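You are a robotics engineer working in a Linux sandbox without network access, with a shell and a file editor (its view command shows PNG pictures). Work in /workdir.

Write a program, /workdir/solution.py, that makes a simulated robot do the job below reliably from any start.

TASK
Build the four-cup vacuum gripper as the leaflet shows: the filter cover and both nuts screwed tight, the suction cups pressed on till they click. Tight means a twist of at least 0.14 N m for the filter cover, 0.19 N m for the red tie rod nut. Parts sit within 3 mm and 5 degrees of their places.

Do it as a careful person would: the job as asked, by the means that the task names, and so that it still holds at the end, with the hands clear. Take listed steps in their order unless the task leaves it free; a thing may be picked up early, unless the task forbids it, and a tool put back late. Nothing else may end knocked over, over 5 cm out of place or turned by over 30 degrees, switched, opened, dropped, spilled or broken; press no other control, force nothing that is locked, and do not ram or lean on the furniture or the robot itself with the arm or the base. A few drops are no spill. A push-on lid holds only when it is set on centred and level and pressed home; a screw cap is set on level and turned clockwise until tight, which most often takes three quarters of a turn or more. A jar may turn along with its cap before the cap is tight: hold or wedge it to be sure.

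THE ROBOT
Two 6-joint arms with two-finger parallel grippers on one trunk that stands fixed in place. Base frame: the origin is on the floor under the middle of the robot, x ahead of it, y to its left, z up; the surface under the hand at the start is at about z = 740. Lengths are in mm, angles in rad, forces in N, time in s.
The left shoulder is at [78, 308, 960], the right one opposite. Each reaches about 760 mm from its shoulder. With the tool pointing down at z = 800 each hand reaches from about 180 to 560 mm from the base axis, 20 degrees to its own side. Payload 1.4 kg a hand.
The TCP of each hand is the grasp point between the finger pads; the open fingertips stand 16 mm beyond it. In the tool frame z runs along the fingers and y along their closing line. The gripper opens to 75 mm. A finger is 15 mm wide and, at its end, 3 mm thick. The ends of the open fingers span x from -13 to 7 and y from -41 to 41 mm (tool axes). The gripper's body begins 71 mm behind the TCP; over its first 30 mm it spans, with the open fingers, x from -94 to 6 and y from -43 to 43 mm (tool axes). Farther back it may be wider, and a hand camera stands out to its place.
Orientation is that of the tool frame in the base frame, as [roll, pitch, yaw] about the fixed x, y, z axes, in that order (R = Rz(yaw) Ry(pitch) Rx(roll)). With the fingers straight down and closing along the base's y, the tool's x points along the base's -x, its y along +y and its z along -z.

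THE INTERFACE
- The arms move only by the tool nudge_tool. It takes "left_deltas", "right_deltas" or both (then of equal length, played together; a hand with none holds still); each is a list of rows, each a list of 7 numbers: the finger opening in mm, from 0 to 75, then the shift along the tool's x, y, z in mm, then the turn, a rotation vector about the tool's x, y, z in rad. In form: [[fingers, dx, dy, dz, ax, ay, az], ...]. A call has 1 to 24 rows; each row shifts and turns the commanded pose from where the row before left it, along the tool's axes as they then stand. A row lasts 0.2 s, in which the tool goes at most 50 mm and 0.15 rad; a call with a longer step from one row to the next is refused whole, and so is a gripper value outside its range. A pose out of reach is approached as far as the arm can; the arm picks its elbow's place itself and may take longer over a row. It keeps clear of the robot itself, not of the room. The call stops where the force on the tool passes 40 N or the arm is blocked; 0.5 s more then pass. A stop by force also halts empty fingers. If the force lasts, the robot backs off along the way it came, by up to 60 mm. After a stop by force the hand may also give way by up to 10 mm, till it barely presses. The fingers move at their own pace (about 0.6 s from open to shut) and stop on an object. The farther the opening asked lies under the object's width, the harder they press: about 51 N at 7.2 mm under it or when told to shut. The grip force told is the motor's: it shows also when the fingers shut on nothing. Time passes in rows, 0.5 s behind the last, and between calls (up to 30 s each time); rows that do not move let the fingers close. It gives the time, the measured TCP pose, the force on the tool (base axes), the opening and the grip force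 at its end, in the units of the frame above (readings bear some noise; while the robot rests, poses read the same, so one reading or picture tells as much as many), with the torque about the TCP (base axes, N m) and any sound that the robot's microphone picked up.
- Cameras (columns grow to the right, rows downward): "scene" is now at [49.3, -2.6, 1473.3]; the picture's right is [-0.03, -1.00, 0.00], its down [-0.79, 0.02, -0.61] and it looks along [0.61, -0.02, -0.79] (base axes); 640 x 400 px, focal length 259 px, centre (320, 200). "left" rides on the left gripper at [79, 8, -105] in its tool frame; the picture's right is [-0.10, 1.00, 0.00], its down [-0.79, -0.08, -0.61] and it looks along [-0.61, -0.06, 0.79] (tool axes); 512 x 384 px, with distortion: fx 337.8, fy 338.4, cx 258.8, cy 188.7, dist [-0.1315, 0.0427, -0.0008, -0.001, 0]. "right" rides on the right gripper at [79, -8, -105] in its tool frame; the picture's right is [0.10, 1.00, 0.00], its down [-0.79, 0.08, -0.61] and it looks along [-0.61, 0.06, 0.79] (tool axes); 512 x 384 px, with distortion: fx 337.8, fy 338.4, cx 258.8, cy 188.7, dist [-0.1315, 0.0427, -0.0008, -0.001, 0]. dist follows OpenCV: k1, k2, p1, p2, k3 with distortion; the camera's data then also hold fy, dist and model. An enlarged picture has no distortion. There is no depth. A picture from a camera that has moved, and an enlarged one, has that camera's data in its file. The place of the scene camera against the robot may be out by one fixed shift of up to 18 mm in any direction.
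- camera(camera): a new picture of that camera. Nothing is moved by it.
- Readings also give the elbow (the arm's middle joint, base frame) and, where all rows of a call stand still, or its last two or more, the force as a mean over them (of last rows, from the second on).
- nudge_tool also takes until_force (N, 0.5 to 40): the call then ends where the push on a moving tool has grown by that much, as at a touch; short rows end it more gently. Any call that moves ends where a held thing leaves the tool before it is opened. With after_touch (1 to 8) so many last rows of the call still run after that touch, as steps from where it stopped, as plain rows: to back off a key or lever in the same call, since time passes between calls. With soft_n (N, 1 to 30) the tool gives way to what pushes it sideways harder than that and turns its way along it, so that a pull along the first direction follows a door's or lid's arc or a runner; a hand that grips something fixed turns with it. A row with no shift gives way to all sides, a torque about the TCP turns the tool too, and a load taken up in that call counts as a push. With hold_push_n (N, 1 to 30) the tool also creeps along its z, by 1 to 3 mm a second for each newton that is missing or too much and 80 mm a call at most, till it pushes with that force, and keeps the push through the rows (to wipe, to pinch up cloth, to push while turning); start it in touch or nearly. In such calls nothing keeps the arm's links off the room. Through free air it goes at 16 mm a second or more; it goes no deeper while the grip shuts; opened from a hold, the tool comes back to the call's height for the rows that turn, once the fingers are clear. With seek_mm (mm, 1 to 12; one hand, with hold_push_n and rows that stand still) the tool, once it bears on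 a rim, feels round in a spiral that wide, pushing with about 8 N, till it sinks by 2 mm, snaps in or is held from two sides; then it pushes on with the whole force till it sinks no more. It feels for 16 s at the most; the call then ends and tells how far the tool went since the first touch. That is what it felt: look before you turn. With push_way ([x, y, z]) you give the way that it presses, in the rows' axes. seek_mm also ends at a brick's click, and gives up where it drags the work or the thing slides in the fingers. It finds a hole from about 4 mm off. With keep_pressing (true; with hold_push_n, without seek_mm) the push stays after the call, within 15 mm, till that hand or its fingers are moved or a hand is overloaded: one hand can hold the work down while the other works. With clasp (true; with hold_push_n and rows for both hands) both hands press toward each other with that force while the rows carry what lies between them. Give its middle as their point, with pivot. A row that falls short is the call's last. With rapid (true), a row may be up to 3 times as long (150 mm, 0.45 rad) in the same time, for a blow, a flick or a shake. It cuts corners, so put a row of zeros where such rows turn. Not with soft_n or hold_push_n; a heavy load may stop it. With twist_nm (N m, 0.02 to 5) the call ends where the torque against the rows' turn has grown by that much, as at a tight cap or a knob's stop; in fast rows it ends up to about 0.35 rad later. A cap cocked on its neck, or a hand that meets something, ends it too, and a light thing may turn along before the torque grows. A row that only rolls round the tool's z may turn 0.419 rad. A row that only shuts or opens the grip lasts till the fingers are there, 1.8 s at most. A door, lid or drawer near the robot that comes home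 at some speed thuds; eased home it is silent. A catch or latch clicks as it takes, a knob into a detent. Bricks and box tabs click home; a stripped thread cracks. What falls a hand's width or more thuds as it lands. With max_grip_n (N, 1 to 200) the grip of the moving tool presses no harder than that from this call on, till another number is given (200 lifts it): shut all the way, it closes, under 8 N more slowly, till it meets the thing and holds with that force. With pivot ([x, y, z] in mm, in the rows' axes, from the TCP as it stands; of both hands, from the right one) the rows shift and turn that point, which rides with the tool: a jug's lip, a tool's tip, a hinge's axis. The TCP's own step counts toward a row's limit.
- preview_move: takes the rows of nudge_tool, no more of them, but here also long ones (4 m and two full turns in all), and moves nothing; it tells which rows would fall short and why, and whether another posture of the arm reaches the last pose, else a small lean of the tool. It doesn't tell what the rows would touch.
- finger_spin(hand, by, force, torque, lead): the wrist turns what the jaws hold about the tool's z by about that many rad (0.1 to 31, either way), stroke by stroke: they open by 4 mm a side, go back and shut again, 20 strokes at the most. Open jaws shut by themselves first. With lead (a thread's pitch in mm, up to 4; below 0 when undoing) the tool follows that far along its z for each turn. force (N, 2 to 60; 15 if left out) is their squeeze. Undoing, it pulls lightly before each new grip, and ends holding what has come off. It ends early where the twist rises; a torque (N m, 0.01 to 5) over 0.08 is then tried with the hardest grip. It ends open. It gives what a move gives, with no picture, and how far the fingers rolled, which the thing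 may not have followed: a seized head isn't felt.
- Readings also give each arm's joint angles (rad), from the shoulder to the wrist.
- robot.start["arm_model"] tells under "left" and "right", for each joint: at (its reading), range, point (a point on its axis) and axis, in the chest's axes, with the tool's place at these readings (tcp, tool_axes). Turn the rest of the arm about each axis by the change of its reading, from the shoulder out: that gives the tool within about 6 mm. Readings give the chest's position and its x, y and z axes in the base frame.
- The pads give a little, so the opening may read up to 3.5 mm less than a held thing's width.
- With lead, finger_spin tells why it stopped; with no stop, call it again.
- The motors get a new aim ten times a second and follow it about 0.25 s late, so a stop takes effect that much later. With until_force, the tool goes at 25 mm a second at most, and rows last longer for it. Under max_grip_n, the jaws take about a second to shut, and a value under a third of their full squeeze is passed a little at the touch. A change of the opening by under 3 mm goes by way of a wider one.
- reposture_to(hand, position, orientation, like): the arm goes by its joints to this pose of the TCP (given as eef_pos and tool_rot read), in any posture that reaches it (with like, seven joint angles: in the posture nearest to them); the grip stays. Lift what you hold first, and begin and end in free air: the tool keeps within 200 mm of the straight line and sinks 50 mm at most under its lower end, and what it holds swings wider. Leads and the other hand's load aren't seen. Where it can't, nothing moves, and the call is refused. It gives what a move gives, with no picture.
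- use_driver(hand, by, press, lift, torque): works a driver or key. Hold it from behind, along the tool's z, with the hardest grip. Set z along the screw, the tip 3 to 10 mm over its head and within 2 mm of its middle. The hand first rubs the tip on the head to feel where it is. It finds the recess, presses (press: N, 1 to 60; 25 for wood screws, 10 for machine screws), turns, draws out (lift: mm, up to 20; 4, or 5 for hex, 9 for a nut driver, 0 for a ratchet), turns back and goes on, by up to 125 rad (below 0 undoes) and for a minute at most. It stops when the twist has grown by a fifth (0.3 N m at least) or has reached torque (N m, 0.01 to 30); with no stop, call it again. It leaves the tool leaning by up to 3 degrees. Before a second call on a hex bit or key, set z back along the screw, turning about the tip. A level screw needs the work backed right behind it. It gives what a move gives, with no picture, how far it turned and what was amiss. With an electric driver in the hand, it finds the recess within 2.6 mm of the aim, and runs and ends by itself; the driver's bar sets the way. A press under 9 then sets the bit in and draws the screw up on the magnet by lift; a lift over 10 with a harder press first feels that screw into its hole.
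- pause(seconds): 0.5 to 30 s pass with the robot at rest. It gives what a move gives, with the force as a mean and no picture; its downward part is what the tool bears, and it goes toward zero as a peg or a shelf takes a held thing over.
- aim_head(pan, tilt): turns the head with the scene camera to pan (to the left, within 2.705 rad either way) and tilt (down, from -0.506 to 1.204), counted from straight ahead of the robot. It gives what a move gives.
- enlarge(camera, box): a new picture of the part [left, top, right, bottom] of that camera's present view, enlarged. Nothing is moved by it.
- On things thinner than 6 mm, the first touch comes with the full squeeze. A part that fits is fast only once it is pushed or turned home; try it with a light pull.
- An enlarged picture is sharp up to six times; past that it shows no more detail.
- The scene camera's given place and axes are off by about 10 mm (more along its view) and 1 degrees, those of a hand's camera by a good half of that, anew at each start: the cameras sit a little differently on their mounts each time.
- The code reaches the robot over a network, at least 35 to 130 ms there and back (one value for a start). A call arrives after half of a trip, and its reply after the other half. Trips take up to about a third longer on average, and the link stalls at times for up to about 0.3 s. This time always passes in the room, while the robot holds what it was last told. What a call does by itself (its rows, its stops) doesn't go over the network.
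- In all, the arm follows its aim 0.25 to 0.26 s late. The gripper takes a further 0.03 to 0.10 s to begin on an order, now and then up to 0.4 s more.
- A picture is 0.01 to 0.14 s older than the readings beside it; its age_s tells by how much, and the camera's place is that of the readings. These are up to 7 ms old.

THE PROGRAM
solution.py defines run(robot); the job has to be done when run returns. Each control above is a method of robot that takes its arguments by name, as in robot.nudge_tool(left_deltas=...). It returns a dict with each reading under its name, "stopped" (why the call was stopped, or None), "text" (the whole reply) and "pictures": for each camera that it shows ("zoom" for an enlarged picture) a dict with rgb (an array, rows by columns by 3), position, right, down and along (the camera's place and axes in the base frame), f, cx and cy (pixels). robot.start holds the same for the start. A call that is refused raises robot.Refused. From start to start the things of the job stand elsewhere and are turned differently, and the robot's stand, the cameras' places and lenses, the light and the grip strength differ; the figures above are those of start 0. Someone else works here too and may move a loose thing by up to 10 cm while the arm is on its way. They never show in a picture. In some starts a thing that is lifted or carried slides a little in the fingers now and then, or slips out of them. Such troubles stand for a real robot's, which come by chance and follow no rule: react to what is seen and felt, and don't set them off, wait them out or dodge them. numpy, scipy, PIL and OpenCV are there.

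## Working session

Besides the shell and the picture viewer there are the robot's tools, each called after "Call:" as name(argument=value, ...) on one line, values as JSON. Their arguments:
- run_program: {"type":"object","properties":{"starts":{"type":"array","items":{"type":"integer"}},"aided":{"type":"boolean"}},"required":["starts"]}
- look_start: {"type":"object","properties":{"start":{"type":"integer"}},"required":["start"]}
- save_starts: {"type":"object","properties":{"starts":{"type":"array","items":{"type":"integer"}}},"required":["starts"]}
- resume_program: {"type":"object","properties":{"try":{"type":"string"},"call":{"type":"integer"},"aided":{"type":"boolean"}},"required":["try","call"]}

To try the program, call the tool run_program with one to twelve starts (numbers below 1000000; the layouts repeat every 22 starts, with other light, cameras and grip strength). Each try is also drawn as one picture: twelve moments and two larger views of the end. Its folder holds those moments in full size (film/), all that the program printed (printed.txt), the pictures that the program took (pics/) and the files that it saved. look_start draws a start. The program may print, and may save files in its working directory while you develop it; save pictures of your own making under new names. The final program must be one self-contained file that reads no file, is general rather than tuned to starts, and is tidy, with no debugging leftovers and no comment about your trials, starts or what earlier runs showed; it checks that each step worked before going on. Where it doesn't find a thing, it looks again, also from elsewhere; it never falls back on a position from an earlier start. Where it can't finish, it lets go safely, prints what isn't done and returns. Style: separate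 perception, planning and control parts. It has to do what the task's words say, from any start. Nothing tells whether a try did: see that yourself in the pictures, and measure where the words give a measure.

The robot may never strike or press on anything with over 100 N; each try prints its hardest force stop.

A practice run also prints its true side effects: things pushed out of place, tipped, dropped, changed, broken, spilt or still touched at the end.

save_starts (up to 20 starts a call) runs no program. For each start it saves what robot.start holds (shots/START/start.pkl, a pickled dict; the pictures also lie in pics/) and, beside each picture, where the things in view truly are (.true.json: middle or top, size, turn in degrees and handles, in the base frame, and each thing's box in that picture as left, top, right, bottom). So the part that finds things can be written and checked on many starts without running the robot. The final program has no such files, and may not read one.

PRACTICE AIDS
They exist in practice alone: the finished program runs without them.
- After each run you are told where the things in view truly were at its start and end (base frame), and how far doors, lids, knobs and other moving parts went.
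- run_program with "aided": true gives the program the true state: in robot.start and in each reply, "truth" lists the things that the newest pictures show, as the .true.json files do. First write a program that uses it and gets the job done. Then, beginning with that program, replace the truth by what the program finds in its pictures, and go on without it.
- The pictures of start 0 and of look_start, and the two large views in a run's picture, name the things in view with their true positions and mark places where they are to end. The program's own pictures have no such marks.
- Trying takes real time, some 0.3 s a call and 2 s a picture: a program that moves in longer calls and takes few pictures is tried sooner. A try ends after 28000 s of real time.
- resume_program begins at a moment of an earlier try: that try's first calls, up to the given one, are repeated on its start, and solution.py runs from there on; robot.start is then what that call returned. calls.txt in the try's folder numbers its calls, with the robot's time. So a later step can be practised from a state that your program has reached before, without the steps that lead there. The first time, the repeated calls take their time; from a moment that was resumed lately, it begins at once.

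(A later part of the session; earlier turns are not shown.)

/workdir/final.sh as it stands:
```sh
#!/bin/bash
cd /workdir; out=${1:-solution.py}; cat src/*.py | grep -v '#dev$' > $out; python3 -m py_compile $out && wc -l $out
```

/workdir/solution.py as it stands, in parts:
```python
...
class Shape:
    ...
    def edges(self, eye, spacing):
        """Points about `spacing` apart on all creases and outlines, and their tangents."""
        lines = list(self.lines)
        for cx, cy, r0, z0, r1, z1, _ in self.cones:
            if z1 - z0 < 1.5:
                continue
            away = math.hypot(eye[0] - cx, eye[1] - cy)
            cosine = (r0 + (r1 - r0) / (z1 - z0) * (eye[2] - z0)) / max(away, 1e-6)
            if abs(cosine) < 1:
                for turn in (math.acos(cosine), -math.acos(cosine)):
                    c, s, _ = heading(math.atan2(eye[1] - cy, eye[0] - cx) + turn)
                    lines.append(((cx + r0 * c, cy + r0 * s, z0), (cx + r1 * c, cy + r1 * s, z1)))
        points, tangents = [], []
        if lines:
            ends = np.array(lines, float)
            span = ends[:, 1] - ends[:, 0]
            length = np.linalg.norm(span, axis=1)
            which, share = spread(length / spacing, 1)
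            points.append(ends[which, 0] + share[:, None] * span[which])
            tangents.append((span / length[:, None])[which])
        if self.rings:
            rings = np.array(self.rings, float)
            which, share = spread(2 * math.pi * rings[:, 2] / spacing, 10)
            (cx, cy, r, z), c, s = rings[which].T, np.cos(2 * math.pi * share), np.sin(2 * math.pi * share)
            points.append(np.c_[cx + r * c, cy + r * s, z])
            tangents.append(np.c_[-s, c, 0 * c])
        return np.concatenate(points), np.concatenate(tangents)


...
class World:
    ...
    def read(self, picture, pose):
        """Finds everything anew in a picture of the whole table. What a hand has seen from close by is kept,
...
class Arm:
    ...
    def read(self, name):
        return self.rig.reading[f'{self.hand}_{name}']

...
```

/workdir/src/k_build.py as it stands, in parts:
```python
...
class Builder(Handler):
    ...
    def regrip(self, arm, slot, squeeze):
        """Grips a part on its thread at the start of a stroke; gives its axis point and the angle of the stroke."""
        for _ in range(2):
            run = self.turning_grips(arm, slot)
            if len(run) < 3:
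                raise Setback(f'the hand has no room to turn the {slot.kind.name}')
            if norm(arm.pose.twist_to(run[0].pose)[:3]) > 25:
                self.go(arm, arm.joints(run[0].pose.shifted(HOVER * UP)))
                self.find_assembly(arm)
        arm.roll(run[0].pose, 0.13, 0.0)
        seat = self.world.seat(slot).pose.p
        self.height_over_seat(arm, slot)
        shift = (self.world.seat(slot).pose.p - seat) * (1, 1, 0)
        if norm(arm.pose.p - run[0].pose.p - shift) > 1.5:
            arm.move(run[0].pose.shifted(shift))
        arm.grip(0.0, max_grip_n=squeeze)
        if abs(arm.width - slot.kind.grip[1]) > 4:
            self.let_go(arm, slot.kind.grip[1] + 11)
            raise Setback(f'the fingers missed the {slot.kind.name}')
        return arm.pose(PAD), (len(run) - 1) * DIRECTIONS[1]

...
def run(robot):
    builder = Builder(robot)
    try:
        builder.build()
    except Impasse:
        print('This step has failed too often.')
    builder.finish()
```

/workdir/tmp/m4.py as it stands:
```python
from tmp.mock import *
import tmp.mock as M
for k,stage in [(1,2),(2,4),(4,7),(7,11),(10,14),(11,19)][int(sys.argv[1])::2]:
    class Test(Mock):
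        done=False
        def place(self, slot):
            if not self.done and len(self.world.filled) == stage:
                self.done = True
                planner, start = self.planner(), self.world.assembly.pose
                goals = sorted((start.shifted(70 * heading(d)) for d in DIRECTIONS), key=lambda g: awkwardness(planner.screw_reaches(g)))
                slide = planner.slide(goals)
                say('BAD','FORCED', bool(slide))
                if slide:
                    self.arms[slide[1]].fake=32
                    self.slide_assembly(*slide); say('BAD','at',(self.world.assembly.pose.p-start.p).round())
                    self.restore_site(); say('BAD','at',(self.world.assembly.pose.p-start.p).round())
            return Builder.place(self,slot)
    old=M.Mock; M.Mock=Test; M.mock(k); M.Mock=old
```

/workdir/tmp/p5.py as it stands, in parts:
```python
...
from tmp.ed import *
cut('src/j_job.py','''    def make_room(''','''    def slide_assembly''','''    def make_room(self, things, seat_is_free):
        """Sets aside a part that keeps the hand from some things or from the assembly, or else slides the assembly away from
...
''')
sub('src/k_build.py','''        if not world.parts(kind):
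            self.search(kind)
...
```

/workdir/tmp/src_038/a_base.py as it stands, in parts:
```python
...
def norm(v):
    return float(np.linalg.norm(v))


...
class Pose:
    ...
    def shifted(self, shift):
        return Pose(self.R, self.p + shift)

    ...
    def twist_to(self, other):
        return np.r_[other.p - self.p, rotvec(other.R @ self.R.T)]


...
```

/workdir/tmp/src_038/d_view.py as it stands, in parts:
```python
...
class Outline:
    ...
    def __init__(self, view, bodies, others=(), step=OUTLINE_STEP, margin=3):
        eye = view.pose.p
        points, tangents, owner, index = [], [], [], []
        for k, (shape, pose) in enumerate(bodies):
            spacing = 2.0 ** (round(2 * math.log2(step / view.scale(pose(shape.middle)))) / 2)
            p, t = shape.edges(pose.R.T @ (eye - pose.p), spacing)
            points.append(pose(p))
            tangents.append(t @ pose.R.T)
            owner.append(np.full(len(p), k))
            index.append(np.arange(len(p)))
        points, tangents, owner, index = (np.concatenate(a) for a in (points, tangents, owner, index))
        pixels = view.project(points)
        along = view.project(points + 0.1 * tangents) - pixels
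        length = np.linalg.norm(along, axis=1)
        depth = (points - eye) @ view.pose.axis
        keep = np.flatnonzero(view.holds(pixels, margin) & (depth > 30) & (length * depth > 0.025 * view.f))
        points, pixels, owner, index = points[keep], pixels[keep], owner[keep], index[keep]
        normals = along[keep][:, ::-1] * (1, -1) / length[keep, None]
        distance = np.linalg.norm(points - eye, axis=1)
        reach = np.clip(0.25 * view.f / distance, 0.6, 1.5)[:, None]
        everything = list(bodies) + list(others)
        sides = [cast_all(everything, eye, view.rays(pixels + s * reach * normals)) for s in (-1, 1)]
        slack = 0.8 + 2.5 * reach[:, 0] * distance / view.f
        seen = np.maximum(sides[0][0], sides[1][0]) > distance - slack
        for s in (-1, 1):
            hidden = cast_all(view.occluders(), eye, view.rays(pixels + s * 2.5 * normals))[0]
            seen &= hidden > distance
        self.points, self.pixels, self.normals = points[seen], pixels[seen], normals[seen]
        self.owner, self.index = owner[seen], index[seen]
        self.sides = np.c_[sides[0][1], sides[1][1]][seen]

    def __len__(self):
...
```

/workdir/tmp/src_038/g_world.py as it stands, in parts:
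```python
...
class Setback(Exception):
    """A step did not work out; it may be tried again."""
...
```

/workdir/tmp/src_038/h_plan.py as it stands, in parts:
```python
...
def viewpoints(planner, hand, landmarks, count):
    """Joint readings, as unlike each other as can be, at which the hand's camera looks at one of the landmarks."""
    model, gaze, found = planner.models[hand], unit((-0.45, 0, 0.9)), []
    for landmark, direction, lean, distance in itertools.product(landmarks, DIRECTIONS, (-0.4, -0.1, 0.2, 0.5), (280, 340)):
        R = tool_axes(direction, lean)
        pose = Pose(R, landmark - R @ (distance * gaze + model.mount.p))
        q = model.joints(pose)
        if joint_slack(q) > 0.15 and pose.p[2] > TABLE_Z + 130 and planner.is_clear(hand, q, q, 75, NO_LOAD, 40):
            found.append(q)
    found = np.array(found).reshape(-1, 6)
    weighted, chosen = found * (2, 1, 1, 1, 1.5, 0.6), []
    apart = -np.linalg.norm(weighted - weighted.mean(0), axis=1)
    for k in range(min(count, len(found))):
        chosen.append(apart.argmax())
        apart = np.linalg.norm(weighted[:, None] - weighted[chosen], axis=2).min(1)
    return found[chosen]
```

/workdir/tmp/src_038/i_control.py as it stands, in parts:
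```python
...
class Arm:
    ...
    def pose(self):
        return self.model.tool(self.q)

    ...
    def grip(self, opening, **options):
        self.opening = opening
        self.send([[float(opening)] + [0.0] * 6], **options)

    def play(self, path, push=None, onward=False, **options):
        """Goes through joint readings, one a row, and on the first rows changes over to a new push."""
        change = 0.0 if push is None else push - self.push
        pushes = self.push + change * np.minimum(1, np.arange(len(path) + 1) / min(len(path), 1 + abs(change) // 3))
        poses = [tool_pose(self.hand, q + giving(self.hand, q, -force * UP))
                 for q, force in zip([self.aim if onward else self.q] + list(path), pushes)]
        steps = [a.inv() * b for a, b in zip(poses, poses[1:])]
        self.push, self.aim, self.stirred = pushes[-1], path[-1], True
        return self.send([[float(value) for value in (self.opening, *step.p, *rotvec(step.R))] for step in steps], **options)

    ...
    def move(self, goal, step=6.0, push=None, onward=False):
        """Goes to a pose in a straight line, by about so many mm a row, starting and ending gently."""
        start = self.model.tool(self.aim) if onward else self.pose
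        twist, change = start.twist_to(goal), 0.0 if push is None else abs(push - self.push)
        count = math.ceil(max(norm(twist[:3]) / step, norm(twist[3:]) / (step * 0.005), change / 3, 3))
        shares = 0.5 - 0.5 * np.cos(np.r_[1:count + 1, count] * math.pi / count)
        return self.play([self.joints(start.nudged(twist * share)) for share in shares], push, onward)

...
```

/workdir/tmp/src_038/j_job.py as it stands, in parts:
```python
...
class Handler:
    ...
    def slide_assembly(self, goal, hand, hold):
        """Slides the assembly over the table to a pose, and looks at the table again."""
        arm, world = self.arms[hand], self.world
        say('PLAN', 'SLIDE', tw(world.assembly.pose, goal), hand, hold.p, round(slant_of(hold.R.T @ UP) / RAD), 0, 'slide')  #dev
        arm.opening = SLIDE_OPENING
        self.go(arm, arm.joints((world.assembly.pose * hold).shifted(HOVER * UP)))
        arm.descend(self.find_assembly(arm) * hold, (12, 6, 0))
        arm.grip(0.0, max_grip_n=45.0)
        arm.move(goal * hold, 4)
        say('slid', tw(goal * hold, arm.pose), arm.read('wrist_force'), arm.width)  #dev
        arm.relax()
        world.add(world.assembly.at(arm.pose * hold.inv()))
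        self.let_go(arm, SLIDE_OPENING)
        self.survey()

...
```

```bash
cd /workdir && f=$(grep -l "passed its limit" runs/038*/moves.txt); echo $f; r=$(basename $(dirname $f)); tmp/mv.sh $r 578 586 200; tmp/lg.sh $r 572 600 170; cat > tmp/e1.py <<'E'
from tmp.ed import *
sub('src/k_build.py',"""            if norm(arm.pose.twist_to(run[0].pose)[:3]) > 25:
""","""            if norm(arm.pose.p - run[0].pose.p) > 25 or min(norm(arm.pose.twist_to(grip.pose)[3:]) for grip in run) > 0.4:
""")
sub('src/j_job.py',"""        arm.move(goal * hold, 4)
""","""        arm.move(goal * hold, 4)
        arm.move((goal * hold).shifted(((goal * hold).p - arm.pose.p) * (1, 1, 0)), 3, onward=True)
""")
sub('src/j_job.py','''"""Slides the assembly over the table to a pose, and looks at the table again."""''','''"""Slides the assembly over the table to a pose, making up for how far the soft arm trails, and looks at the table again."""''')
sub('src/i_control.py',"""        change = 0.0 if push is None else push - self.push
        pushes""","""        if np.abs(np.diff([self.q, *path], axis=0)[:, -1]).max() > math.pi:
            raise Setback('the wrist would have to turn past its limit')
        change = 0.0 if push is None else push - self.push
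        pushes""")
E
./py tmp/e1.py
```

```text
runs/038_start89/moves.txt
[578 911.4] nudge r 5  p [537.0, -109.5, 789.8] F [0.7, -0.3, 0.3] T [0.03, 0.04, -0.02] w 34.9 0.0 
[579 912.8] nudge r 4  p [536.5, -109.9, 787.1] F [-1.3, -0.3, -0.2] T [-0.02, 0.0, 0.06] w 34.9 0.1 
[580 914.2] nudge r 4  p [536.4, -110.0, 778.3] F [-0.8, 0.1, -0.6] T [0.02, 0.01, 0.01] w 34.9 0.1 
[581 915.5] nudge r 4  p [535.5, -109.2, 763.2] F [-0.2, -0.7, 0.4] T [-0.01, 0.0, -0.02] w 34.9 0.2 
[582 916.6] nudge r 1 {'max_grip_n': 45.0} p [536.2, -109.6, 764.0] F [0.06, -0.65, 1.58] T [0.03, -0.03, 0.01] w 16.6 21.8 ['stops so far: 1, the hardest at 40 N', 'stopped in row 1 (right hand): the
[583 918.6] nudge r 7  p [533.4, -111.2, 796.5] F [-1.3, -1.0, -1.1] T [0.02, -0.02, -0.03] w 16.3 38.3 ['stops so far: 1, the hardest at 40 N']
[584 919.6] pause r 0 {'seconds': 0.5} p [533.5, -111.2, 796.5] F [-0.01, -0.31, -0.32] T [0.0, 0.02, 0.0] w 16.3 38.9 ['stops so far: 1, the hardest at 40 N']
[586 923.2] nudge r 13  p [351.7, -40.0, 871.3] F [0.7, -0.9, 0.0] T [0.0, 0.0, 0.0] w 16.3 38.8 ['stops so far: 1, the hardest at 40 N']
573 assembly 0.74 485 [0.58 -0.33 -0.27] [0. -0.1 -0.] TRUE[18.7 7.4 0.3] tilt0 yaw-103.0
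573 VERIFY spring 0.3 0.75 TRUE[18.4 6.5 0.2] tilt0 yaw-20.0
573 CHECKPOINT before spring -120.0
573 PLAN spring [519.65 -121.91 750.] r dir-90 lean0 sl0 op34 > r dir-60 lean0 sl0 op34 0.2 final
577 sight spring 0.62 0.41 [0.03 -1.57 0.01] [-0.3 -0.2 -0.] TRUE[17.3 9.4 -0.] tilt0 yaw27.0
578 again [-0.88 0.25 -4.82] [-0.3 0.4 -0.]
581 at grip [0.72 0.26 0.12] [0.2 -0.3 0.2]
585 load 0.49 [2.11 0.01 -0.02] [0. -0. -0.] at [1.78 -0.09 10.16] 16.3 TRUE[18.2 8.7 0.4] tilt1 yaw17.0
588 assembly 0.78 495 [0.58 -1.03 -0.06] [0.1 0.1 0.] TRUE[18. 8.5 0.1] tilt0 yaw-103.0
591 assembly 0.77 467 [0.25 -0.67 -0.17] [0. 0.1 0.] TRUE[17.7 9.2 0.2] tilt0 yaw-103.0
592 load 0.57 [-0.52 0.49 0.01] [0. 0. 0.] at [1.26 0.4 10.16] 16.3 TRUE[17.4 8.5 0.8] tilt1 yaw48.0
595 before [0. 0. 0.] [0.36 0.81 1.86] [0.2 -0.1 0.]
596 tap [-0.37 0.13 -7.89] [0.2 -0.2 0.] [-1.2, 0.2, 0.5]
597 SHORT spring 0.0 [-0.35 -0.16 -0.56] [-0.1 0.2 -0.1] [-0.3, -0.5, 0.9]
```

```bash
cd /workdir && grep -n -A1 "cache" src/*.py | grep def; (./py tmp/m4.py 0 > tmp/o1.txt 2>&1 &) ; ./py tmp/mock.py 3 15 19 > tmp/o2.txt 2>&1; sleep 12; cat tmp/o1.txt tmp/o2.txt | cut -c1-250; ./final.sh; grep -n "say(\|shot(\|checkpoint(\|overview(\|#dev" solution.py; head -30 solution.py
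```

```text
src/b_solids.py-84-    def box_corners(self):
src/b_solids.py-88-    def pieces(self):
src/d_view.py-20-    def rgb(self):
src/d_view.py-24-    def smooth(self):
src/d_view.py-28-    def glare(self):
src/e_find.py-238-def footprint(kind):
src/h_plan.py-28-def body_cloud(spacing):
src/h_plan.py-33-def hand_cloud(opening):
src/h_plan.py-91-def own_relief(kind):
src/h_plan.py-371-        def start_of(drag):
1 left 0 sim 1098 cpu 40 legs 31 maxcost 4.1 | SITE [387.45 124.44 740.  ] 80 ['spacer', 'spacer'] | BAD FORCED True | BAD at [ -0. -70.   0.] | BAD at [-0. -0.  0.]
4 left 0 sim 1111 cpu 43 legs 33 maxcost 5.4 | SITE [385.72  15.74 740.  ] 80 ['suction cup', 'spacer', 'spring'] | BAD FORCED True | BAD at [  0. -70.   0.] | BAD at [ 0. -0.  0.]
10 left 0 sim 932 cpu 30 legs 26 maxcost 1.0 | SITE [405.35 183.89 740.  ] 100 [] | BAD FORCED True | BAD at [  0. -70.   0.] | BAD at [ 0. -0.  0.]
3 left 0 sim 927 cpu 32 legs 26 maxcost 2.3 | SITE [369.11 -25.93 740.  ] 80 ['nut']
15 left 0 sim 1117 cpu 47 legs 32 maxcost 4.0 | SITE [396.47  69.46 740.  ] 60 ['suction cup', 'filter cover', 'spacer']
19 left 0 sim 961 cpu 35 legs 28 maxcost 2.4 | SITE [440.12 197.6  740.  ] 100 []
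3039 solution.py
"""Builds the four-cup vacuum gripper of the leaflet with two arms and three cameras."""
import collections
import copy
import functools
import itertools
import math

import cv2
import numpy as np
from scipy.optimize import least_squares
from scipy.spatial import ConvexHull
from scipy.spatial.distance import cdist
from scipy.spatial.transform import Rotation

# ======================================================================================
# Geometry helpers
# ======================================================================================

UP = np.array([0.0, 0.0, 1.0])
RAD = math.pi / 180


def vec(*values):
    return np.array(values, float)


def unit(v):
    return np.asarray(v, float) / max(np.linalg.norm(v), 1e-12)
```

Call:
run_program(starts=[199,201,205,208,213,217,218,219])

```text
start 199: the program ran to its end; ended at 2816 s after 1643 calls; force stops 0; side effects: none; picture: runs/039_start199/film.png
truly, at the start (base frame, mm): gripper flange middle [559.0, 63.0, 796.0], turned -95.0 degrees; filter element middle [333.0, 490.0, 753.0], turned 87.0 degrees; spacer tube middle [345.0, 111.0, 762.0], turned -88.0 degrees; spacer tube middle [403.0, 65.0, 762.0], turned 156.0 degrees; carrier bar middle [497.0, 403.0, 766.0], turned -14.0 degrees; keeper bar middle [555.0, 316.0, 752.0], turned 173.0 degrees; coil spring middle [516.0, -72.0, 750.0], turned -95.0 degrees; cup plunger middle [317.0, -60.0, 770.0], turned 98.0 degrees; coil spring middle [537.0, -114.0, 750.0], turned 27.0 degrees; cup plunger middle [401.0, -48.0, 770.0], turned -140.0 degrees; coil spring middle [750.0, -222.0, 750.0], turned -152.0 degrees; coil spring middle [482.0, -435.0, 750.0], turned 128.0 degrees; cup plunger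 middle [403.0, -345.0, 778.0], turned 27.0 degrees; filter cover middle [443.0, 164.0, 752.0], turned -50.0 degrees; red tie rod nut middle [567.0, -74.0, 755.0], turned -179.0 degrees; red tie rod nut middle [705.0, -165.0, 755.0], turned -9.0 degrees
truly, at the end (base frame, mm): gripper flange middle [367.0, 125.0, 796.0], turned -107.0 degrees; filter element middle [366.0, 126.0, 773.0], turned 84.0 degrees; spacer tube middle [344.0, 48.0, 774.0], turned 123.0 degrees; spacer tube middle [390.0, 202.0, 774.0], turned -114.0 degrees; carrier bar middle [367.0, 125.0, 814.0], turned 74.0 degrees; keeper bar middle [367.0, 125.0, 836.0], turned 73.0 degrees; cup plunger middle [401.0, 240.0, 823.0], turned -170.0 degrees; filter cover middle [367.0, 125.0, 780.0], turned -74.0 degrees; red tie rod nut middle [344.0, 48.0, 855.0], turned 136.0 degrees; red tie rod nut middle [390.0, 202.0, 855.0], turned 40.0 degrees; suction cup middle [401.0, 240.0, 858.0], turned -150.0 degrees; suction cup middle [333.0, 10.0, 858.0], turned -59.0 degrees; suction cup middle [378.0, 163.0, 858.0], turned -49.0 degrees; suction cup middle [355.0, 87.0, 858.0], turned 95.0 degrees
Setback: the spring does not go into its place.
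Setback: the suction cup does not lie in the fingers as it should.
The vacuum gripper is built.

start 201: the program ran to its end; ended at 2476 s after 1411 calls; force stops 0; side effects: none; picture: runs/039_start201/film.png
truly, at the start (base frame, mm): gripper flange middle [547.0, 50.0, 796.0], turned -90.0 degrees; filter element middle [447.0, 548.0, 753.0], turned 22.0 degrees; spacer tube middle [696.0, 62.0, 762.0], turned -7.0 degrees; spacer tube middle [540.0, 561.0, 762.0], turned 101.0 degrees; carrier bar middle [500.0, 439.0, 766.0], turned -1.0 degrees; keeper bar middle [404.0, 266.0, 752.0], turned 66.0 degrees; coil spring middle [457.0, -88.0, 750.0], turned 137.0 degrees; cup plunger middle [629.0, 69.0, 770.0], turned -28.0 degrees; coil spring middle [298.0, -92.0, 750.0], turned 137.0 degrees; cup plunger middle [646.0, -50.0, 770.0], turned -52.0 degrees; coil spring middle [432.0, -178.0, 758.0], turned -169.0 degrees; cup plunger middle [413.0, -249.0, 778.0], turned 145.0 degrees; coil spring middle [364.0, -325.0, 758.0], turned -141.0 degrees; cup plunger middle [527.0, -384.0, 770.0], turned -2.0 degrees; filter cover middle [515.0, 189.0, 752.0], turned 41.0 degrees; red tie rod nut middle [373.0, -38.0, 755.0], turned 166.0 degrees
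truly, at the end (base frame, mm): gripper flange middle [377.0, 12.0, 796.0], turned -125.0 degrees; filter element middle [377.0, 12.0, 773.0], turned -84.0 degrees; carrier bar middle [377.0, 12.0, 814.0], turned 55.0 degrees; keeper bar middle [377.0, 13.0, 836.0], turned 55.0 degrees; cup plunger middle [446.0, 110.0, 823.0], turned 44.0 degrees; coil spring middle [308.0, -86.0, 816.0], turned 118.0 degrees; cup plunger middle [308.0, -86.0, 823.0], turned -9.0 degrees; cup plunger middle [400.0, 45.0, 823.0], turned -8.0 degrees; filter cover middle [377.0, 12.0, 780.0], turned -19.0 degrees; red tie rod nut middle [423.0, 77.0, 855.0], turned 126.0 degrees; red tie rod nut middle [331.0, -53.0, 855.0], turned -98.0 degrees; suction cup middle [400.0, 45.0, 858.0], turned -50.0 degrees; suction cup middle [446.0, 110.0, 858.0], turned -17.0 degrees; suction cup middle [308.0, -86.0, 858.0], turned -107.0 degrees; suction cup middle [354.0, -20.0, 858.0], turned 136.0 degrees
Setback: the spring has slipped out of the fingers.
The vacuum gripper is built.

start 205: the program ran to its end; ended at 2421 s after 1347 calls; force stops 0; side effects: none; picture: runs/039_start205/film.png
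truly, at the start (base frame, mm): gripper flange middle [446.0, 91.0, 796.0], turned 13.0 degrees; filter element middle [597.0, 315.0, 761.0], turned 75.0 degrees; spacer tube middle [431.0, 485.0, 762.0], turned -79.0 degrees; spacer tube middle [598.0, 266.0, 770.0], turned -98.0 degrees; carrier bar middle [545.0, 406.0, 766.0], turned -178.0 degrees; keeper bar middle [485.0, 358.0, 752.0], turned 1.0 degrees; coil spring middle [338.0, -58.0, 750.0], turned 94.0 degrees; cup plunger middle [396.0, -126.0, 770.0], turned 75.0 degrees; coil spring middle [576.0, -420.0, 750.0], turned 40.0 degrees; cup plunger middle [421.0, -322.0, 778.0], turned -52.0 degrees; coil spring middle [365.0, -306.0, 758.0], turned -166.0 degrees; cup plunger middle [479.0, -95.0, 770.0], turned 10.0 degrees; coil spring middle [339.0, -97.0, 750.0], turned -173.0 degrees; cup plunger middle [595.0, -42.0, 770.0], turned 90.0 degrees; filter cover middle [550.0, -20.0, 752.0], turned 174.0 degrees; red tie rod nut middle [442.0, -45.0, 755.0], turned -142.0 degrees
truly, at the end (base frame, mm): gripper flange middle [366.0, 122.0, 796.0], turned -97.0 degrees; carrier bar middle [366.0, 122.0, 814.0], turned 83.0 degrees; keeper bar middle [366.0, 122.0, 836.0], turned -98.0 degrees; coil spring middle [361.0, 83.0, 816.0], turned -72.0 degrees; cup plunger middle [371.0, 162.0, 823.0], turned 14.0 degrees; cup plunger middle [360.0, 82.0, 823.0], turned -10.0 degrees; cup plunger middle [381.0, 241.0, 823.0], turned -22.0 degrees; coil spring middle [371.0, 162.0, 816.0], turned -146.0 degrees; red tie rod nut middle [376.0, 201.0, 855.0], turned 20.0 degrees; red tie rod nut middle [356.0, 43.0, 855.0], turned -149.0 degrees; suction cup middle [381.0, 241.0, 858.0], turned -179.0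 degrees; suction cup middle [360.0, 82.0, 858.0], turned -40.0 degrees; suction cup middle [350.0, 3.0, 858.0], turned 116.0 degrees; suction cup middle [371.0, 162.0, 858.0], turned -20.0 degrees
The vacuum gripper is built.

start 208: the program ran to its end; ended at 2489 s after 1389 calls; force stops 0; side effects: none; picture: runs/039_start208/film.png
truly, at the start (base frame, mm): gripper flange middle [498.0, 125.0, 796.0], turned -137.0 degrees; filter element middle [450.0, 290.0, 753.0], turned 180.0 degrees; spacer tube middle [583.0, 328.0, 762.0], turned -89.0 degrees; spacer tube middle [531.0, 419.0, 770.0], turned -84.0 degrees; carrier bar middle [394.0, 580.0, 766.0], turned 30.0 degrees; keeper bar middle [400.0, 460.0, 752.0], turned 0.0 degrees; coil spring middle [355.0, -247.0, 758.0], turned 140.0 degrees; cup plunger middle [404.0, -28.0, 770.0], turned -36.0 degrees; coil spring middle [468.0, -315.0, 750.0], turned -163.0 degrees; cup plunger middle [293.0, 21.0, 770.0], turned 136.0 degrees; coil spring middle [355.0, -108.0, 758.0], turned -114.0 degrees; cup plunger middle [235.0, -180.0, 770.0], turned 9.0 degrees; coil spring middle [406.0, -328.0, 750.0], turned -138.0 degrees; cup plunger middle [493.0, -31.0, 770.0], turned -60.0 degrees; filter cover middle [277.0, 173.0, 752.0], turned 50.0 degrees; red tie rod nut middle [303.0, -153.0, 763.0], turned -134.0 degrees
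truly, at the end (base frame, mm): gripper flange middle [397.0, 201.0, 796.0], turned 91.0 degrees; filter element middle [397.0, 200.0, 773.0], turned -176.0 degrees; spacer tube middle [398.0, 120.0, 774.0], turned 15.0 degrees; spacer tube middle [395.0, 281.0, 774.0], turned -84.0 degrees; carrier bar middle [396.0, 200.0, 814.0], turned -90.0 degrees; keeper bar middle [396.0, 201.0, 836.0], turned 91.0 degrees; cup plunger middle [397.0, 161.0, 823.0], turned -22.0 degrees; coil spring middle [397.0, 81.0, 816.0], turned 79.0 degrees; cup plunger middle [397.0, 81.0, 823.0], turned 31.0 degrees; filter cover middle [397.0, 201.0, 780.0], turned 56.0 degrees; red tie rod nut middle [397.0, 121.0, 855.0], turned -179.0 degrees; red tie rod nut middle [396.0, 281.0, 855.0], turned -56.0 degrees; suction cup middle [397.0, 81.0, 858.0], turned 108.0 degrees; suction cup middle [397.0, 161.0, 858.0], turned 56.0 degrees; suction cup middle [396.0, 241.0, 858.0], turned 57.0 degrees; suction cup middle [395.0, 320.0, 858.0], turned -34.0 degrees
Setback: the filter element is not where it was.
The vacuum gripper is built.

start 213: the program ran to its end; ended at 2717 s after 1597 calls; force stops 0; side effects: none; picture: runs/039_start213/film.png
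truly, at the start (base frame, mm): gripper flange middle [575.0, 127.0, 796.0], turned -150.0 degrees; filter element middle [447.0, 305.0, 761.0], turned -25.0 degrees; spacer tube middle [341.0, 183.0, 762.0], turned 25.0 degrees; spacer tube middle [430.0, 162.0, 762.0], turned -136.0 degrees; carrier bar middle [509.0, 589.0, 763.0], turned 57.0 degrees; keeper bar middle [604.0, 397.0, 752.0], turned -164.0 degrees; coil spring middle [665.0, -8.0, 750.0], turned -64.0 degrees; cup plunger middle [388.0, -64.0, 770.0], turned 51.0 degrees; coil spring middle [473.0, -75.0, 750.0], turned -179.0 degrees; cup plunger middle [434.0, -45.0, 770.0], turned -110.0 degrees; coil spring middle [519.0, -216.0, 758.0], turned -4.0 degrees; cup plunger middle [418.0, -302.0, 778.0], turned -155.0 degrees; coil spring middle [742.0, -268.0, 750.0], turned 54.0 degrees; cup plunger middle [565.0, -426.0, 770.0], turned -3.0 degrees; filter cover middle [393.0, 73.0, 752.0], turned -114.0 degrees; red tie rod nut middle [645.0, -109.0, 755.0], turned 177.0 degrees
truly, at the end (base frame, mm): gripper flange middle [374.0, 78.0, 796.0], turned 40.0 degrees; filter element middle [374.0, 78.0, 773.0], turned -44.0 degrees; spacer tube middle [436.0, 129.0, 774.0], turned -135.0 degrees; spacer tube middle [312.0, 27.0, 774.0], turned 4.0 degrees; carrier bar middle [374.0, 78.0, 814.0], turned 40.0 degrees; keeper bar middle [373.0, 78.0, 836.0], turned -141.0 degrees; coil spring middle [466.0, 154.0, 816.0], turned -15.0 degrees; cup plunger middle [404.0, 104.0, 823.0], turned 71.0 degrees; coil spring middle [405.0, 103.0, 816.0], turned 18.0 degrees; cup plunger middle [343.0, 52.0, 823.0], turned -136.0 degrees; coil spring middle [342.0, 52.0, 816.0], turned 30.0 degrees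; filter cover middle [374.0, 78.0, 780.0], turned 165.0 degrees; red tie rod nut middle [312.0, 27.0, 855.0], turned -98.0 degrees; red tie rod nut middle [435.0, 129.0, 855.0], turned -154.0 degrees; suction cup middle [281.0, 2.0, 858.0], turned -56.0 degrees; suction cup middle [404.0, 104.0, 858.0], turned -69.0 degrees
Setback: the spring is not where it was.
Setback: the arm was stopped on its way: stopped in row 7 (left hand): the held thing left the tool; the commanded pose is now the measured one.
The vacuum gripper is built.

start 217: the program ran to its end; ended at 2618 s after 1520 calls; force stops 0; side effects: none; picture: runs/039_start217/film.png
truly, at the start (base frame, mm): gripper flange middle [481.0, 108.0, 796.0], turned -82.0 degrees; filter element middle [631.0, 131.0, 753.0], turned -107.0 degrees; spacer tube middle [515.0, 286.0, 762.0], turned 163.0 degrees; spacer tube middle [447.0, 416.0, 770.0], turned 117.0 degrees; carrier bar middle [454.0, 583.0, 766.0], turned -164.0 degrees; keeper bar middle [491.0, 477.0, 752.0], turned 179.0 degrees; coil spring middle [627.0, 264.0, 750.0], turned 126.0 degrees; cup plunger middle [357.0, -77.0, 778.0], turned -3.0 degrees; coil spring middle [622.0, -303.0, 750.0], turned -44.0 degrees; cup plunger middle [308.0, -265.0, 778.0], turned -23.0 degrees; coil spring middle [333.0, 99.0, 750.0], turned 23.0 degrees; cup plunger middle [429.0, -326.0, 770.0], turned -108.0 degrees; coil spring middle [363.0, -15.0, 749.0], turned 0.0 degrees; cup plunger middle [473.0, -50.0, 778.0], turned -111.0 degrees; filter cover middle [322.0, 266.0, 752.0], turned -55.0 degrees; red tie rod nut middle [635.0, -113.0, 755.0], turned -36.0 degrees
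truly, at the end (base frame, mm): gripper flange middle [428.0, 199.0, 796.0], turned -82.0 degrees; filter element middle [428.0, 199.0, 773.0], turned 143.0 degrees; spacer tube middle [439.0, 120.0, 774.0], turned 131.0 degrees; spacer tube middle [417.0, 278.0, 774.0], turned 114.0 degrees; carrier bar middle [428.0, 199.0, 814.0], turned 98.0 degrees; keeper bar middle [428.0, 199.0, 836.0], turned 98.0 degrees; coil spring middle [412.0, 318.0, 816.0], turned 63.0 degrees; cup plunger middle [422.0, 239.0, 823.0], turned -4.0 degrees; coil spring middle [433.0, 159.0, 816.0], turned 88.0 degrees; coil spring middle [422.0, 238.0, 816.0], turned 51.0 degrees; cup plunger middle [443.0, 80.0, 823.0], turned -19.0 degrees; coil spring middle [444.0, 80.0, 816.0], turned -119.0 degrees; cup plunger middle [433.0, 159.0, 823.0], turned -158.0 degrees; filter cover middle [428.0, 199.0, 780.0], turned -74.0 degrees; red tie rod nut middle [439.0, 120.0, 855.0], turned 68.0 degrees; red tie rod nut middle [417.0, 278.0, 855.0], turned -157.0 degrees
The vacuum gripper is built.

start 218: the program ran to its end; ended at 2880 s after 1639 calls; force stops 0; side effects: none; picture: runs/039_start218/film.png
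truly, at the start (base frame, mm): gripper flange middle [530.0, 130.0, 796.0], turned -46.0 degrees; filter element middle [331.0, 70.0, 753.0], turned 72.0 degrees; spacer tube middle [372.0, 231.0, 762.0], turned -63.0 degrees; carrier bar middle [515.0, 533.0, 765.0], turned -21.0 degrees; keeper bar middle [387.0, 407.0, 752.0], turned -10.0 degrees; coil spring middle [327.0, -208.0, 758.0], turned 0.0 degrees; cup plunger middle [355.0, 10.0, 770.0], turned 22.0 degrees; coil spring middle [565.0, -33.0, 750.0], turned 66.0 degrees; cup plunger middle [446.0, -76.0, 770.0], turned -85.0 degrees; coil spring middle [655.0, -57.0, 750.0], turned 81.0 degrees; cup plunger middle [699.0, -273.0, 770.0], turned 18.0 degrees; coil spring middle [608.0, -120.0, 749.0], turned -103.0 degrees; cup plunger middle [579.0, -313.0, 778.0], turned -173.0 degrees; filter cover middle [395.0, 331.0, 760.0], turned -116.0 degrees; red tie rod nut middle [345.0, -41.0, 755.0], turned -87.0 degrees; red tie rod nut middle [491.0, -134.0, 763.0], turned -78.0 degrees
truly, at the end (base frame, mm): gripper flange middle [433.0, 151.0, 796.0], turned -97.0 degrees; filter element middle [434.0, 151.0, 773.0], turned -161.0 degrees; spacer tube middle [442.0, 230.0, 774.0], turned 97.0 degrees; spacer tube middle [424.0, 71.0, 774.0], turned -26.0 degrees; carrier bar middle [433.0, 150.0, 814.0], turned -97.0 degrees; keeper bar middle [433.0, 150.0, 836.0], turned -97.0 degrees; cup plunger middle [438.0, 190.0, 823.0], turned 33.0 degrees; cup plunger middle [428.0, 111.0, 823.0], turned -133.0 degrees; cup plunger middle [448.0, 270.0, 823.0], turned -87.0 degrees; filter cover middle [433.0, 151.0, 780.0], turned -136.0 degrees; red tie rod nut middle [443.0, 230.0, 855.0],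 turned 88.0 degrees; red tie rod nut middle [424.0, 71.0, 855.0], turned 43.0 degrees; suction cup middle [418.0, 32.0, 858.0], turned -111.0 degrees; suction cup middle [428.0, 111.0, 858.0], turned 12.0 degrees; suction cup middle [448.0, 270.0, 858.0], turned -100.0 degrees; suction cup middle [438.0, 190.0, 858.0], turned -135.0 degrees
Setback: the suction cup is not where it was.
The vacuum gripper is built.

start 219: the program ran to its end; ended at 2470 s after 1412 calls; force stops 0; side effects: none; picture: runs/039_start219/film.png
truly, at the start (base frame, mm): gripper flange middle [247.0, 421.0, 796.0], turned -52.0 degrees; filter element middle [317.0, 483.0, 753.0], turned -99.0 degrees; spacer tube middle [-2.0, 736.0, 770.0], turned -80.0 degrees; spacer tube middle [50.0, 660.0, 770.0], turned 57.0 degrees; carrier bar middle [319.0, 656.0, 758.0], turned -43.0 degrees; keeper bar middle [252.0, 633.0, 751.0], turned -40.0 degrees; coil spring middle [410.0, 127.0, 758.0], turned 15.0 degrees; cup plunger middle [433.0, 177.0, 778.0], turned -111.0 degrees; coil spring middle [410.0, 484.0, 750.0], turned 139.0 degrees; cup plunger middle [523.0, 407.0, 770.0], turned 135.0 degrees; coil spring middle [505.0, 20.0, 749.0], turned -131.0 degrees; cup plunger middle [576.0, 360.0, 770.0], turned -165.0 degrees; coil spring middle [778.0, 360.0, 750.0], turned -124.0 degrees; cup plunger middle [409.0, 413.0, 770.0], turned -117.0 degrees; filter cover middle [-77.0, 614.0, 760.0], turned 84.0 degrees; red tie rod nut middle [308.0, 270.0, 755.0], turned -23.0 degrees
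truly, at the end (base frame, mm): gripper flange middle [291.0, 470.0, 796.0], turned 122.0 degrees; filter element middle [291.0, 469.0, 773.0], turned -90.0 degrees; spacer tube middle [249.0, 538.0, 774.0], turned -64.0 degrees; spacer tube middle [334.0, 402.0, 774.0], turned 56.0 degrees; carrier bar middle [291.0, 469.0, 814.0], turned -58.0 degrees; keeper bar middle [291.0, 470.0, 836.0], turned -58.0 degrees; coil spring middle [312.0, 435.0, 816.0], turned 105.0 degrees; cup plunger middle [269.0, 504.0, 823.0], turned 10.0 degrees; coil spring middle [270.0, 503.0, 816.0], turned 124.0 degrees; cup plunger middle [226.0, 571.0, 823.0], turned -105.0 degrees; coil spring middle [355.0, 368.0, 816.0], turned 179.0 degrees; cup plunger middle [355.0, 368.0, 823.0], turned -150.0 degrees; coil spring middle [227.0, 571.0, 816.0], turned 55.0 degrees; cup plunger middle [312.0, 436.0, 823.0], turned -42.0 degrees; filter cover middle [291.0, 470.0, 780.0], turned 141.0 degrees; red tie rod nut middle [333.0, 402.0, 855.0], turned 34.0 degrees
The vacuum gripper is built.
```

```bash
cd /workdir; ls runs/039_start199 runs/039_start199/film; python3 -c "
from PIL import Image; print(Image.open('runs/039_start199/film.png').size)"; head -5 runs/039_start199/calls.txt | cut -c1-200; tail -3 runs/039_start199/calls.txt | cut -c1-200
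```

```text
runs/039_start199:
calls.txt
film
film.png
pics
printed.txt
solution.py

runs/039_start199/film:
00_0s.png
01_91s.png
02_165s.png
03_290s.png
04_450s.png
05_690s.png
06_1004s.png
07_1213s.png
08_1495s.png
09_1944s.png
10_2397s.png
11_2816s.png
(1280, 1000)
1 1.8 s nudge_tool
2 4.0 s nudge_tool
3 5.1 s aim_head
4 5.2 s camera
5 5.2 s enlarge
1641 2812.1 s pause
1642 2812.2 s enlarge
1643 2815.9 s nudge_tool
```

View /workdir/runs/039_start199/film.png

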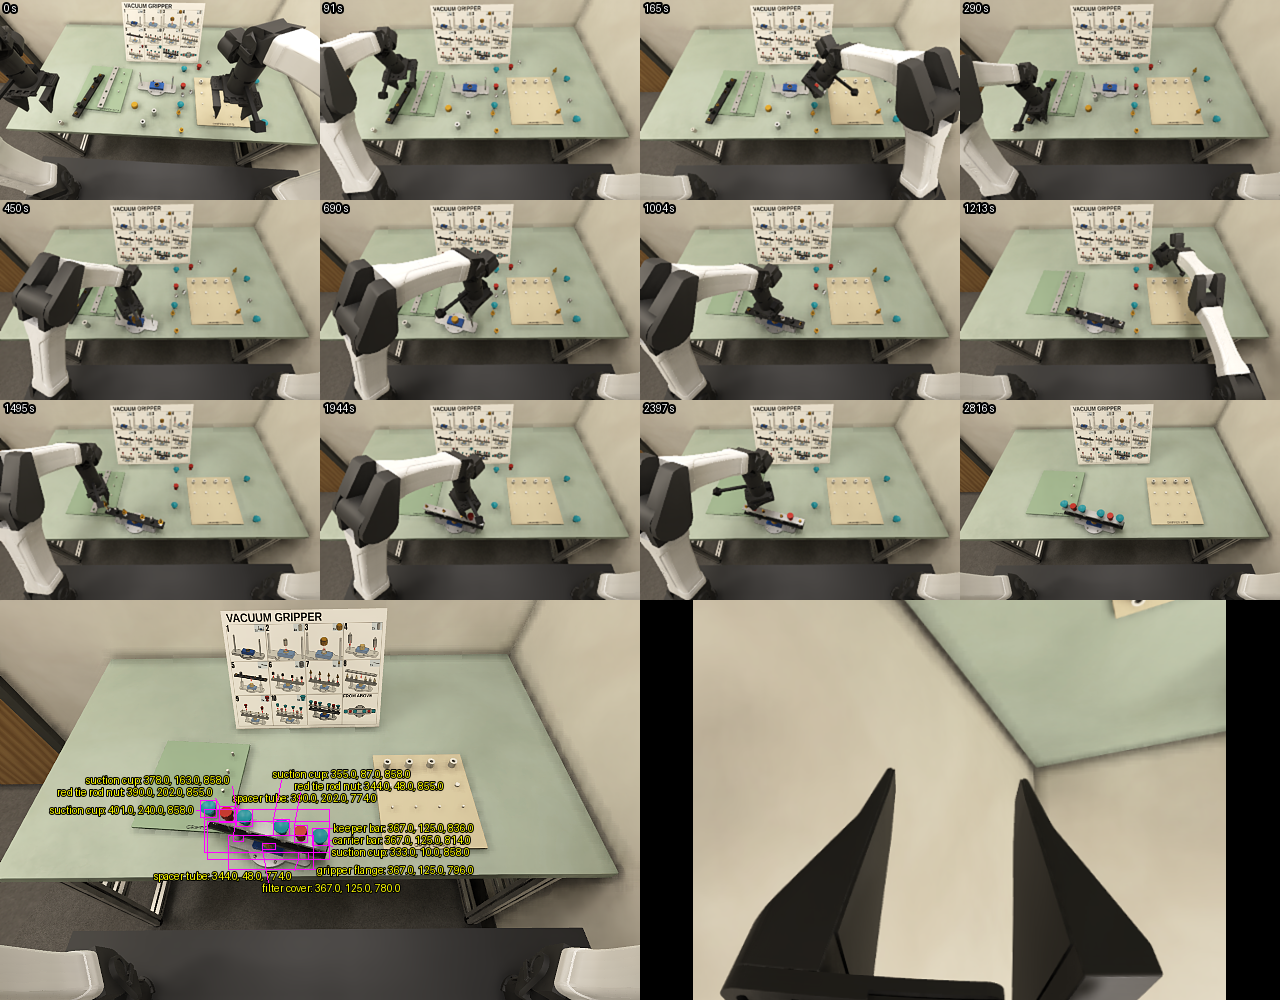

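```bash
cd /workdir && cat > tmp/ends.py <<'E'
import sys
from PIL import Image, ImageDraw
runs=sys.argv[1:]; out=Image.new('RGB',(1280,330*((len(runs)+1)//2)))
for k,r in enumerate(runs):
    im=Image.open(f'/workdir/runs/{r}/film.png').crop((0,610,640,940)); ImageDraw.Draw(im).text((4,4),r,fill='red'); out.paste(im,(640*(k%2),330*(k//2)))
out.save('/workdir/tmp/ends.png')
E
python3 tmp/ends.py 039_start{201,205,208,213,217,218,219}
```

```text
(no output)
```

View /workdir/tmp/ends.png

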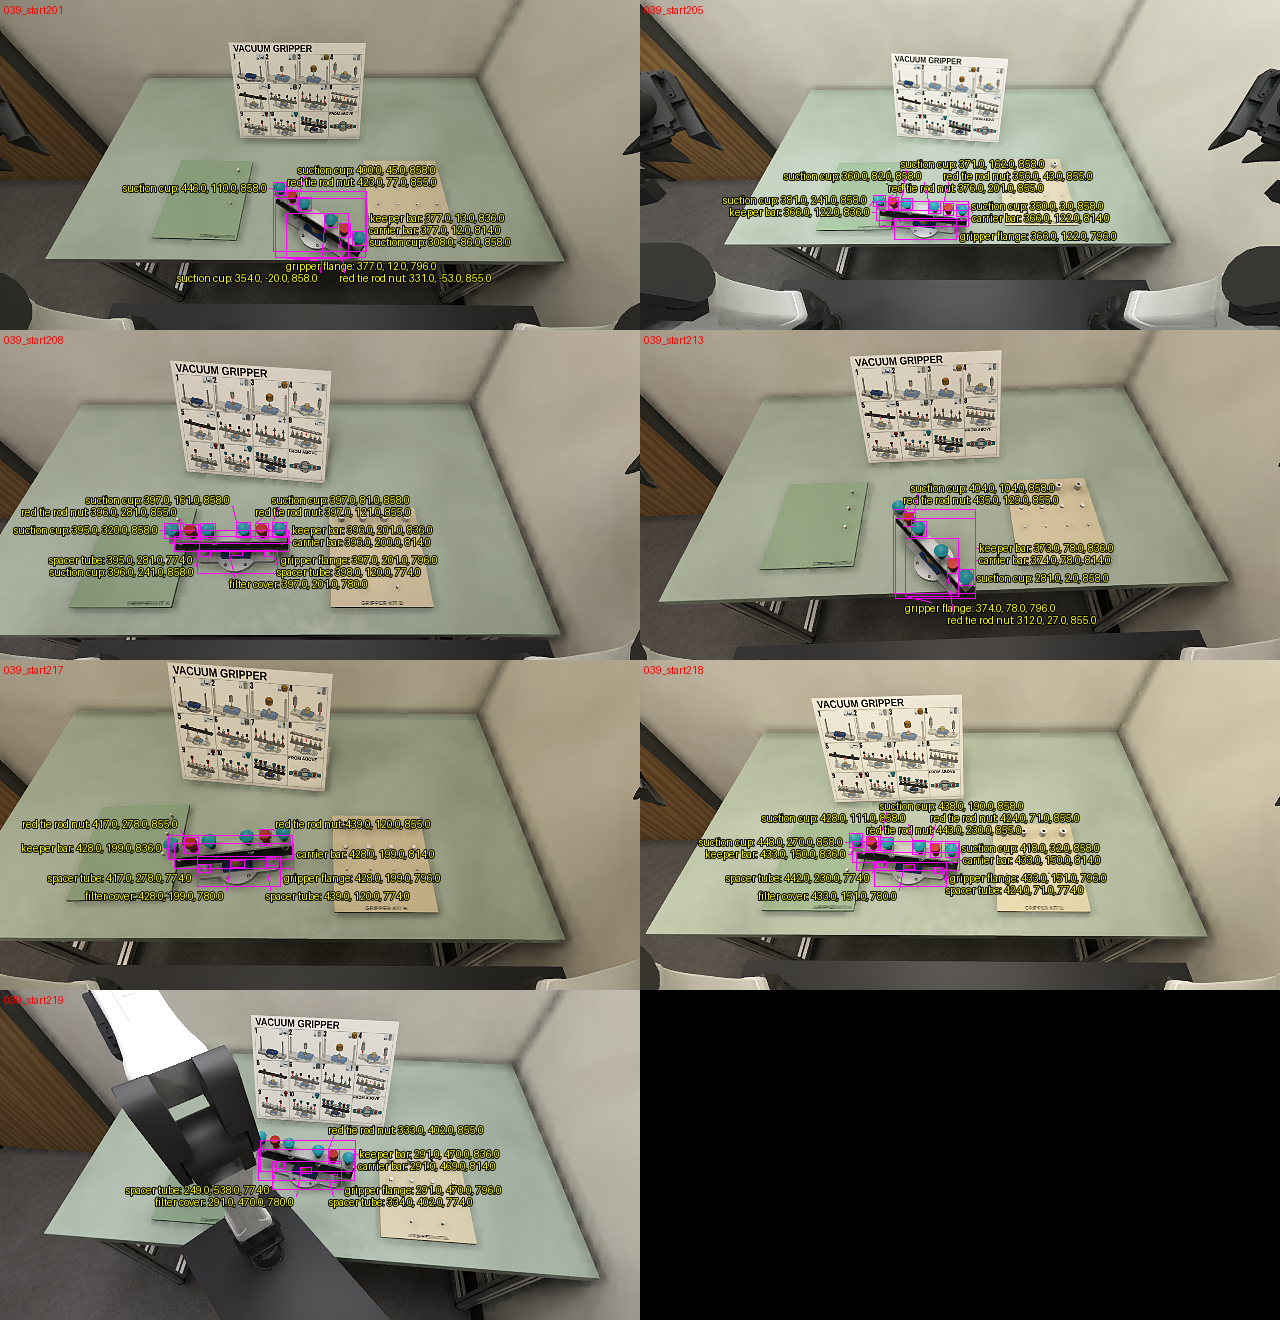

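```bash
cd /workdir && cat > tmp/lint.py <<'E'
import ast,re,collections
s=open('solution.py').read(); t=ast.parse(s); words=collections.Counter(re.findall(r'[A-Za-z_]\w*',s))
for n in ast.walk(t):
    if isinstance(n,(ast.FunctionDef,ast.ClassDef)) and words[n.name]<2 and not n.name.startswith('__'): print('unused def',n.name)
    if isinstance(n,ast.Name) and isinstance(n.ctx,ast.Store) and words[n.id]<2: print('unused name',n.id,n.lineno)
    if isinstance(n,ast.Attribute) and isinstance(n.ctx,ast.Store) and len(re.findall(r'\.'+n.attr+r'\b',s))<2: print('unused attr',n.attr,n.lineno)
    if isinstance(n,ast.FunctionDef):
        st={m.id for m in ast.walk(n) if isinstance(m,ast.Name) and isinstance(m.ctx,ast.Store)}; ld={m.id for m in ast.walk(n) if isinstance(m,ast.Name) and isinstance(m.ctx,ast.Load)}
        args={a.arg for a in n.args.args}-{'self'}
        if (st|args)-ld-{'_'}: print('unused local',n.name,(st|args)-ld-{'_'})
for m in ('collections','copy','functools','itertools','least_squares','ConvexHull','cdist'): print(m,words[m],end='; ')
print(); print('longest line',max(map(len,s.split('\n')))); print([l for l in s.split('\n') if '#' in l and '====' not in l])
print(re.findall(r'.*(?:open\(|pickle|truth|trial|debug).*',s))
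E
python3 tmp/lint.py; cmp solution.py tmp/final_039.py && echo same
```

```text
unused local viewpoints {'k'}
unused local press_on {'may_seek', 'grip'}
unused attr sides 724
unused attr index 723
collections 2; copy 4; functools 11; itertools 22; least_squares 2; ConvexHull 3; cdist 3; 
longest line 153
['# Geometry helpers', '# Arm kinematics', '# Solid models: what the parts look like from a given eye point', "# The kit: its parts, its two boards, the places of the leaflet, and the robot's own shape", '# Sections through a finger, in the tool frame: z, near x, far x, thickness, and how far the inner', '# face falls back at the near and at the far edge.', '# Perception: pictures, and fitting solid models to their edges', '# Perception: finding things by their colours and outlines', '# Colours are log(red / green) and log(blue / green), counted from the colour of the table.', '# Perception: where the hands and their cameras truly are', '# Perception: the state of the table', '# Planning: room for the hand, grips, transfers and routes', "# Control: the robot's calls", '# Control: getting ready, and handling the parts', '# Control: the steps of the leaflet', '# A picture that makes no sense can also end in an error of the numerical libraries.', '# Feeling round for a mouth tilts these parts in the fingers, so it comes after so many plain tries, or never.']
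[]
same
```

```bash
cd /workdir && grep -n "\.owner\|\.index\b\|\.sides\|\.count\b\|\.share\b" solution.py | cut -c1-160; cat > tmp/e1.py <<'E'
from tmp.ed import *
f='src/d_view.py'
sub(f,"""        points, tangents, owner, index = [], [], [], []
        for k, (shape, pose) in enumerate(bodies):""","""        points, tangents = [], []
        for shape, pose in bodies:""")
sub(f,"""            owner.append(np.full(len(p), k))
            index.append(np.arange(len(p)))
        points, tangents, owner, index = (np.concatenate(a) for a in (points, tangents, owner, index))
""","""        points, tangents = np.concatenate(points), np.concatenate(tangents)
""")
sub(f,"points, pixels, owner, index = points[keep], pixels[keep], owner[keep], index[keep]","points, pixels = points[keep], pixels[keep]")
sub(f,"""        self.owner, self.index = owner[seen], index[seen]
        self.sides = np.c_[sides[0][1], sides[1][1]][seen]
""","")
sub('src/h_plan.py',"for k in range(min(count, len(found))):","for _ in range(min(count, len(found))):")
E
echo ---; grep -n "cast_all(" solution.py | cut -c1-170
```

```text
723:        self.owner, self.index = owner[seen], index[seen]
724:        self.sides = np.c_[sides[0][1], sides[1][1]][seen]
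771:        self.motion, self.information, self.support, self.count = motion, information, support, count
1090:        worth, self.share, _ = evidence.match(*self.thing.body, 0)
1091:        length = self.fit.count * OUTLINE_STEP / view.scale(thing.middle)
1134:            if best and best.share > 0.22 and best.worth > 300:
1174:    return max([sighting] + rivals, key=lambda s: s.fit.support + s.share + 0.15 * (s is sighting))
1196:        owner = outline.owner[:, None]
2305:            for count in itertools.count(1):
2512:        if sighting.fit.support + min(sighting.share, 0.22) < (0.42 if thing.kind.round else 0.57) and sighting.fit.support < 0.5:
---
374:def cast_all(bodies, eye, rays):
716:        sides = [cast_all(everything, eye, view.rays(pixels + s * reach * normals)) for s in (-1, 1)]
720:            hidden = cast_all(view.occluders(), eye, view.rays(pixels + s * 2.5 * normals))[0]
857:    return cast_all(bodies, view.pose.p, rays.reshape(-1, 3))[1].reshape(rays.shape[:2]), low, high
```

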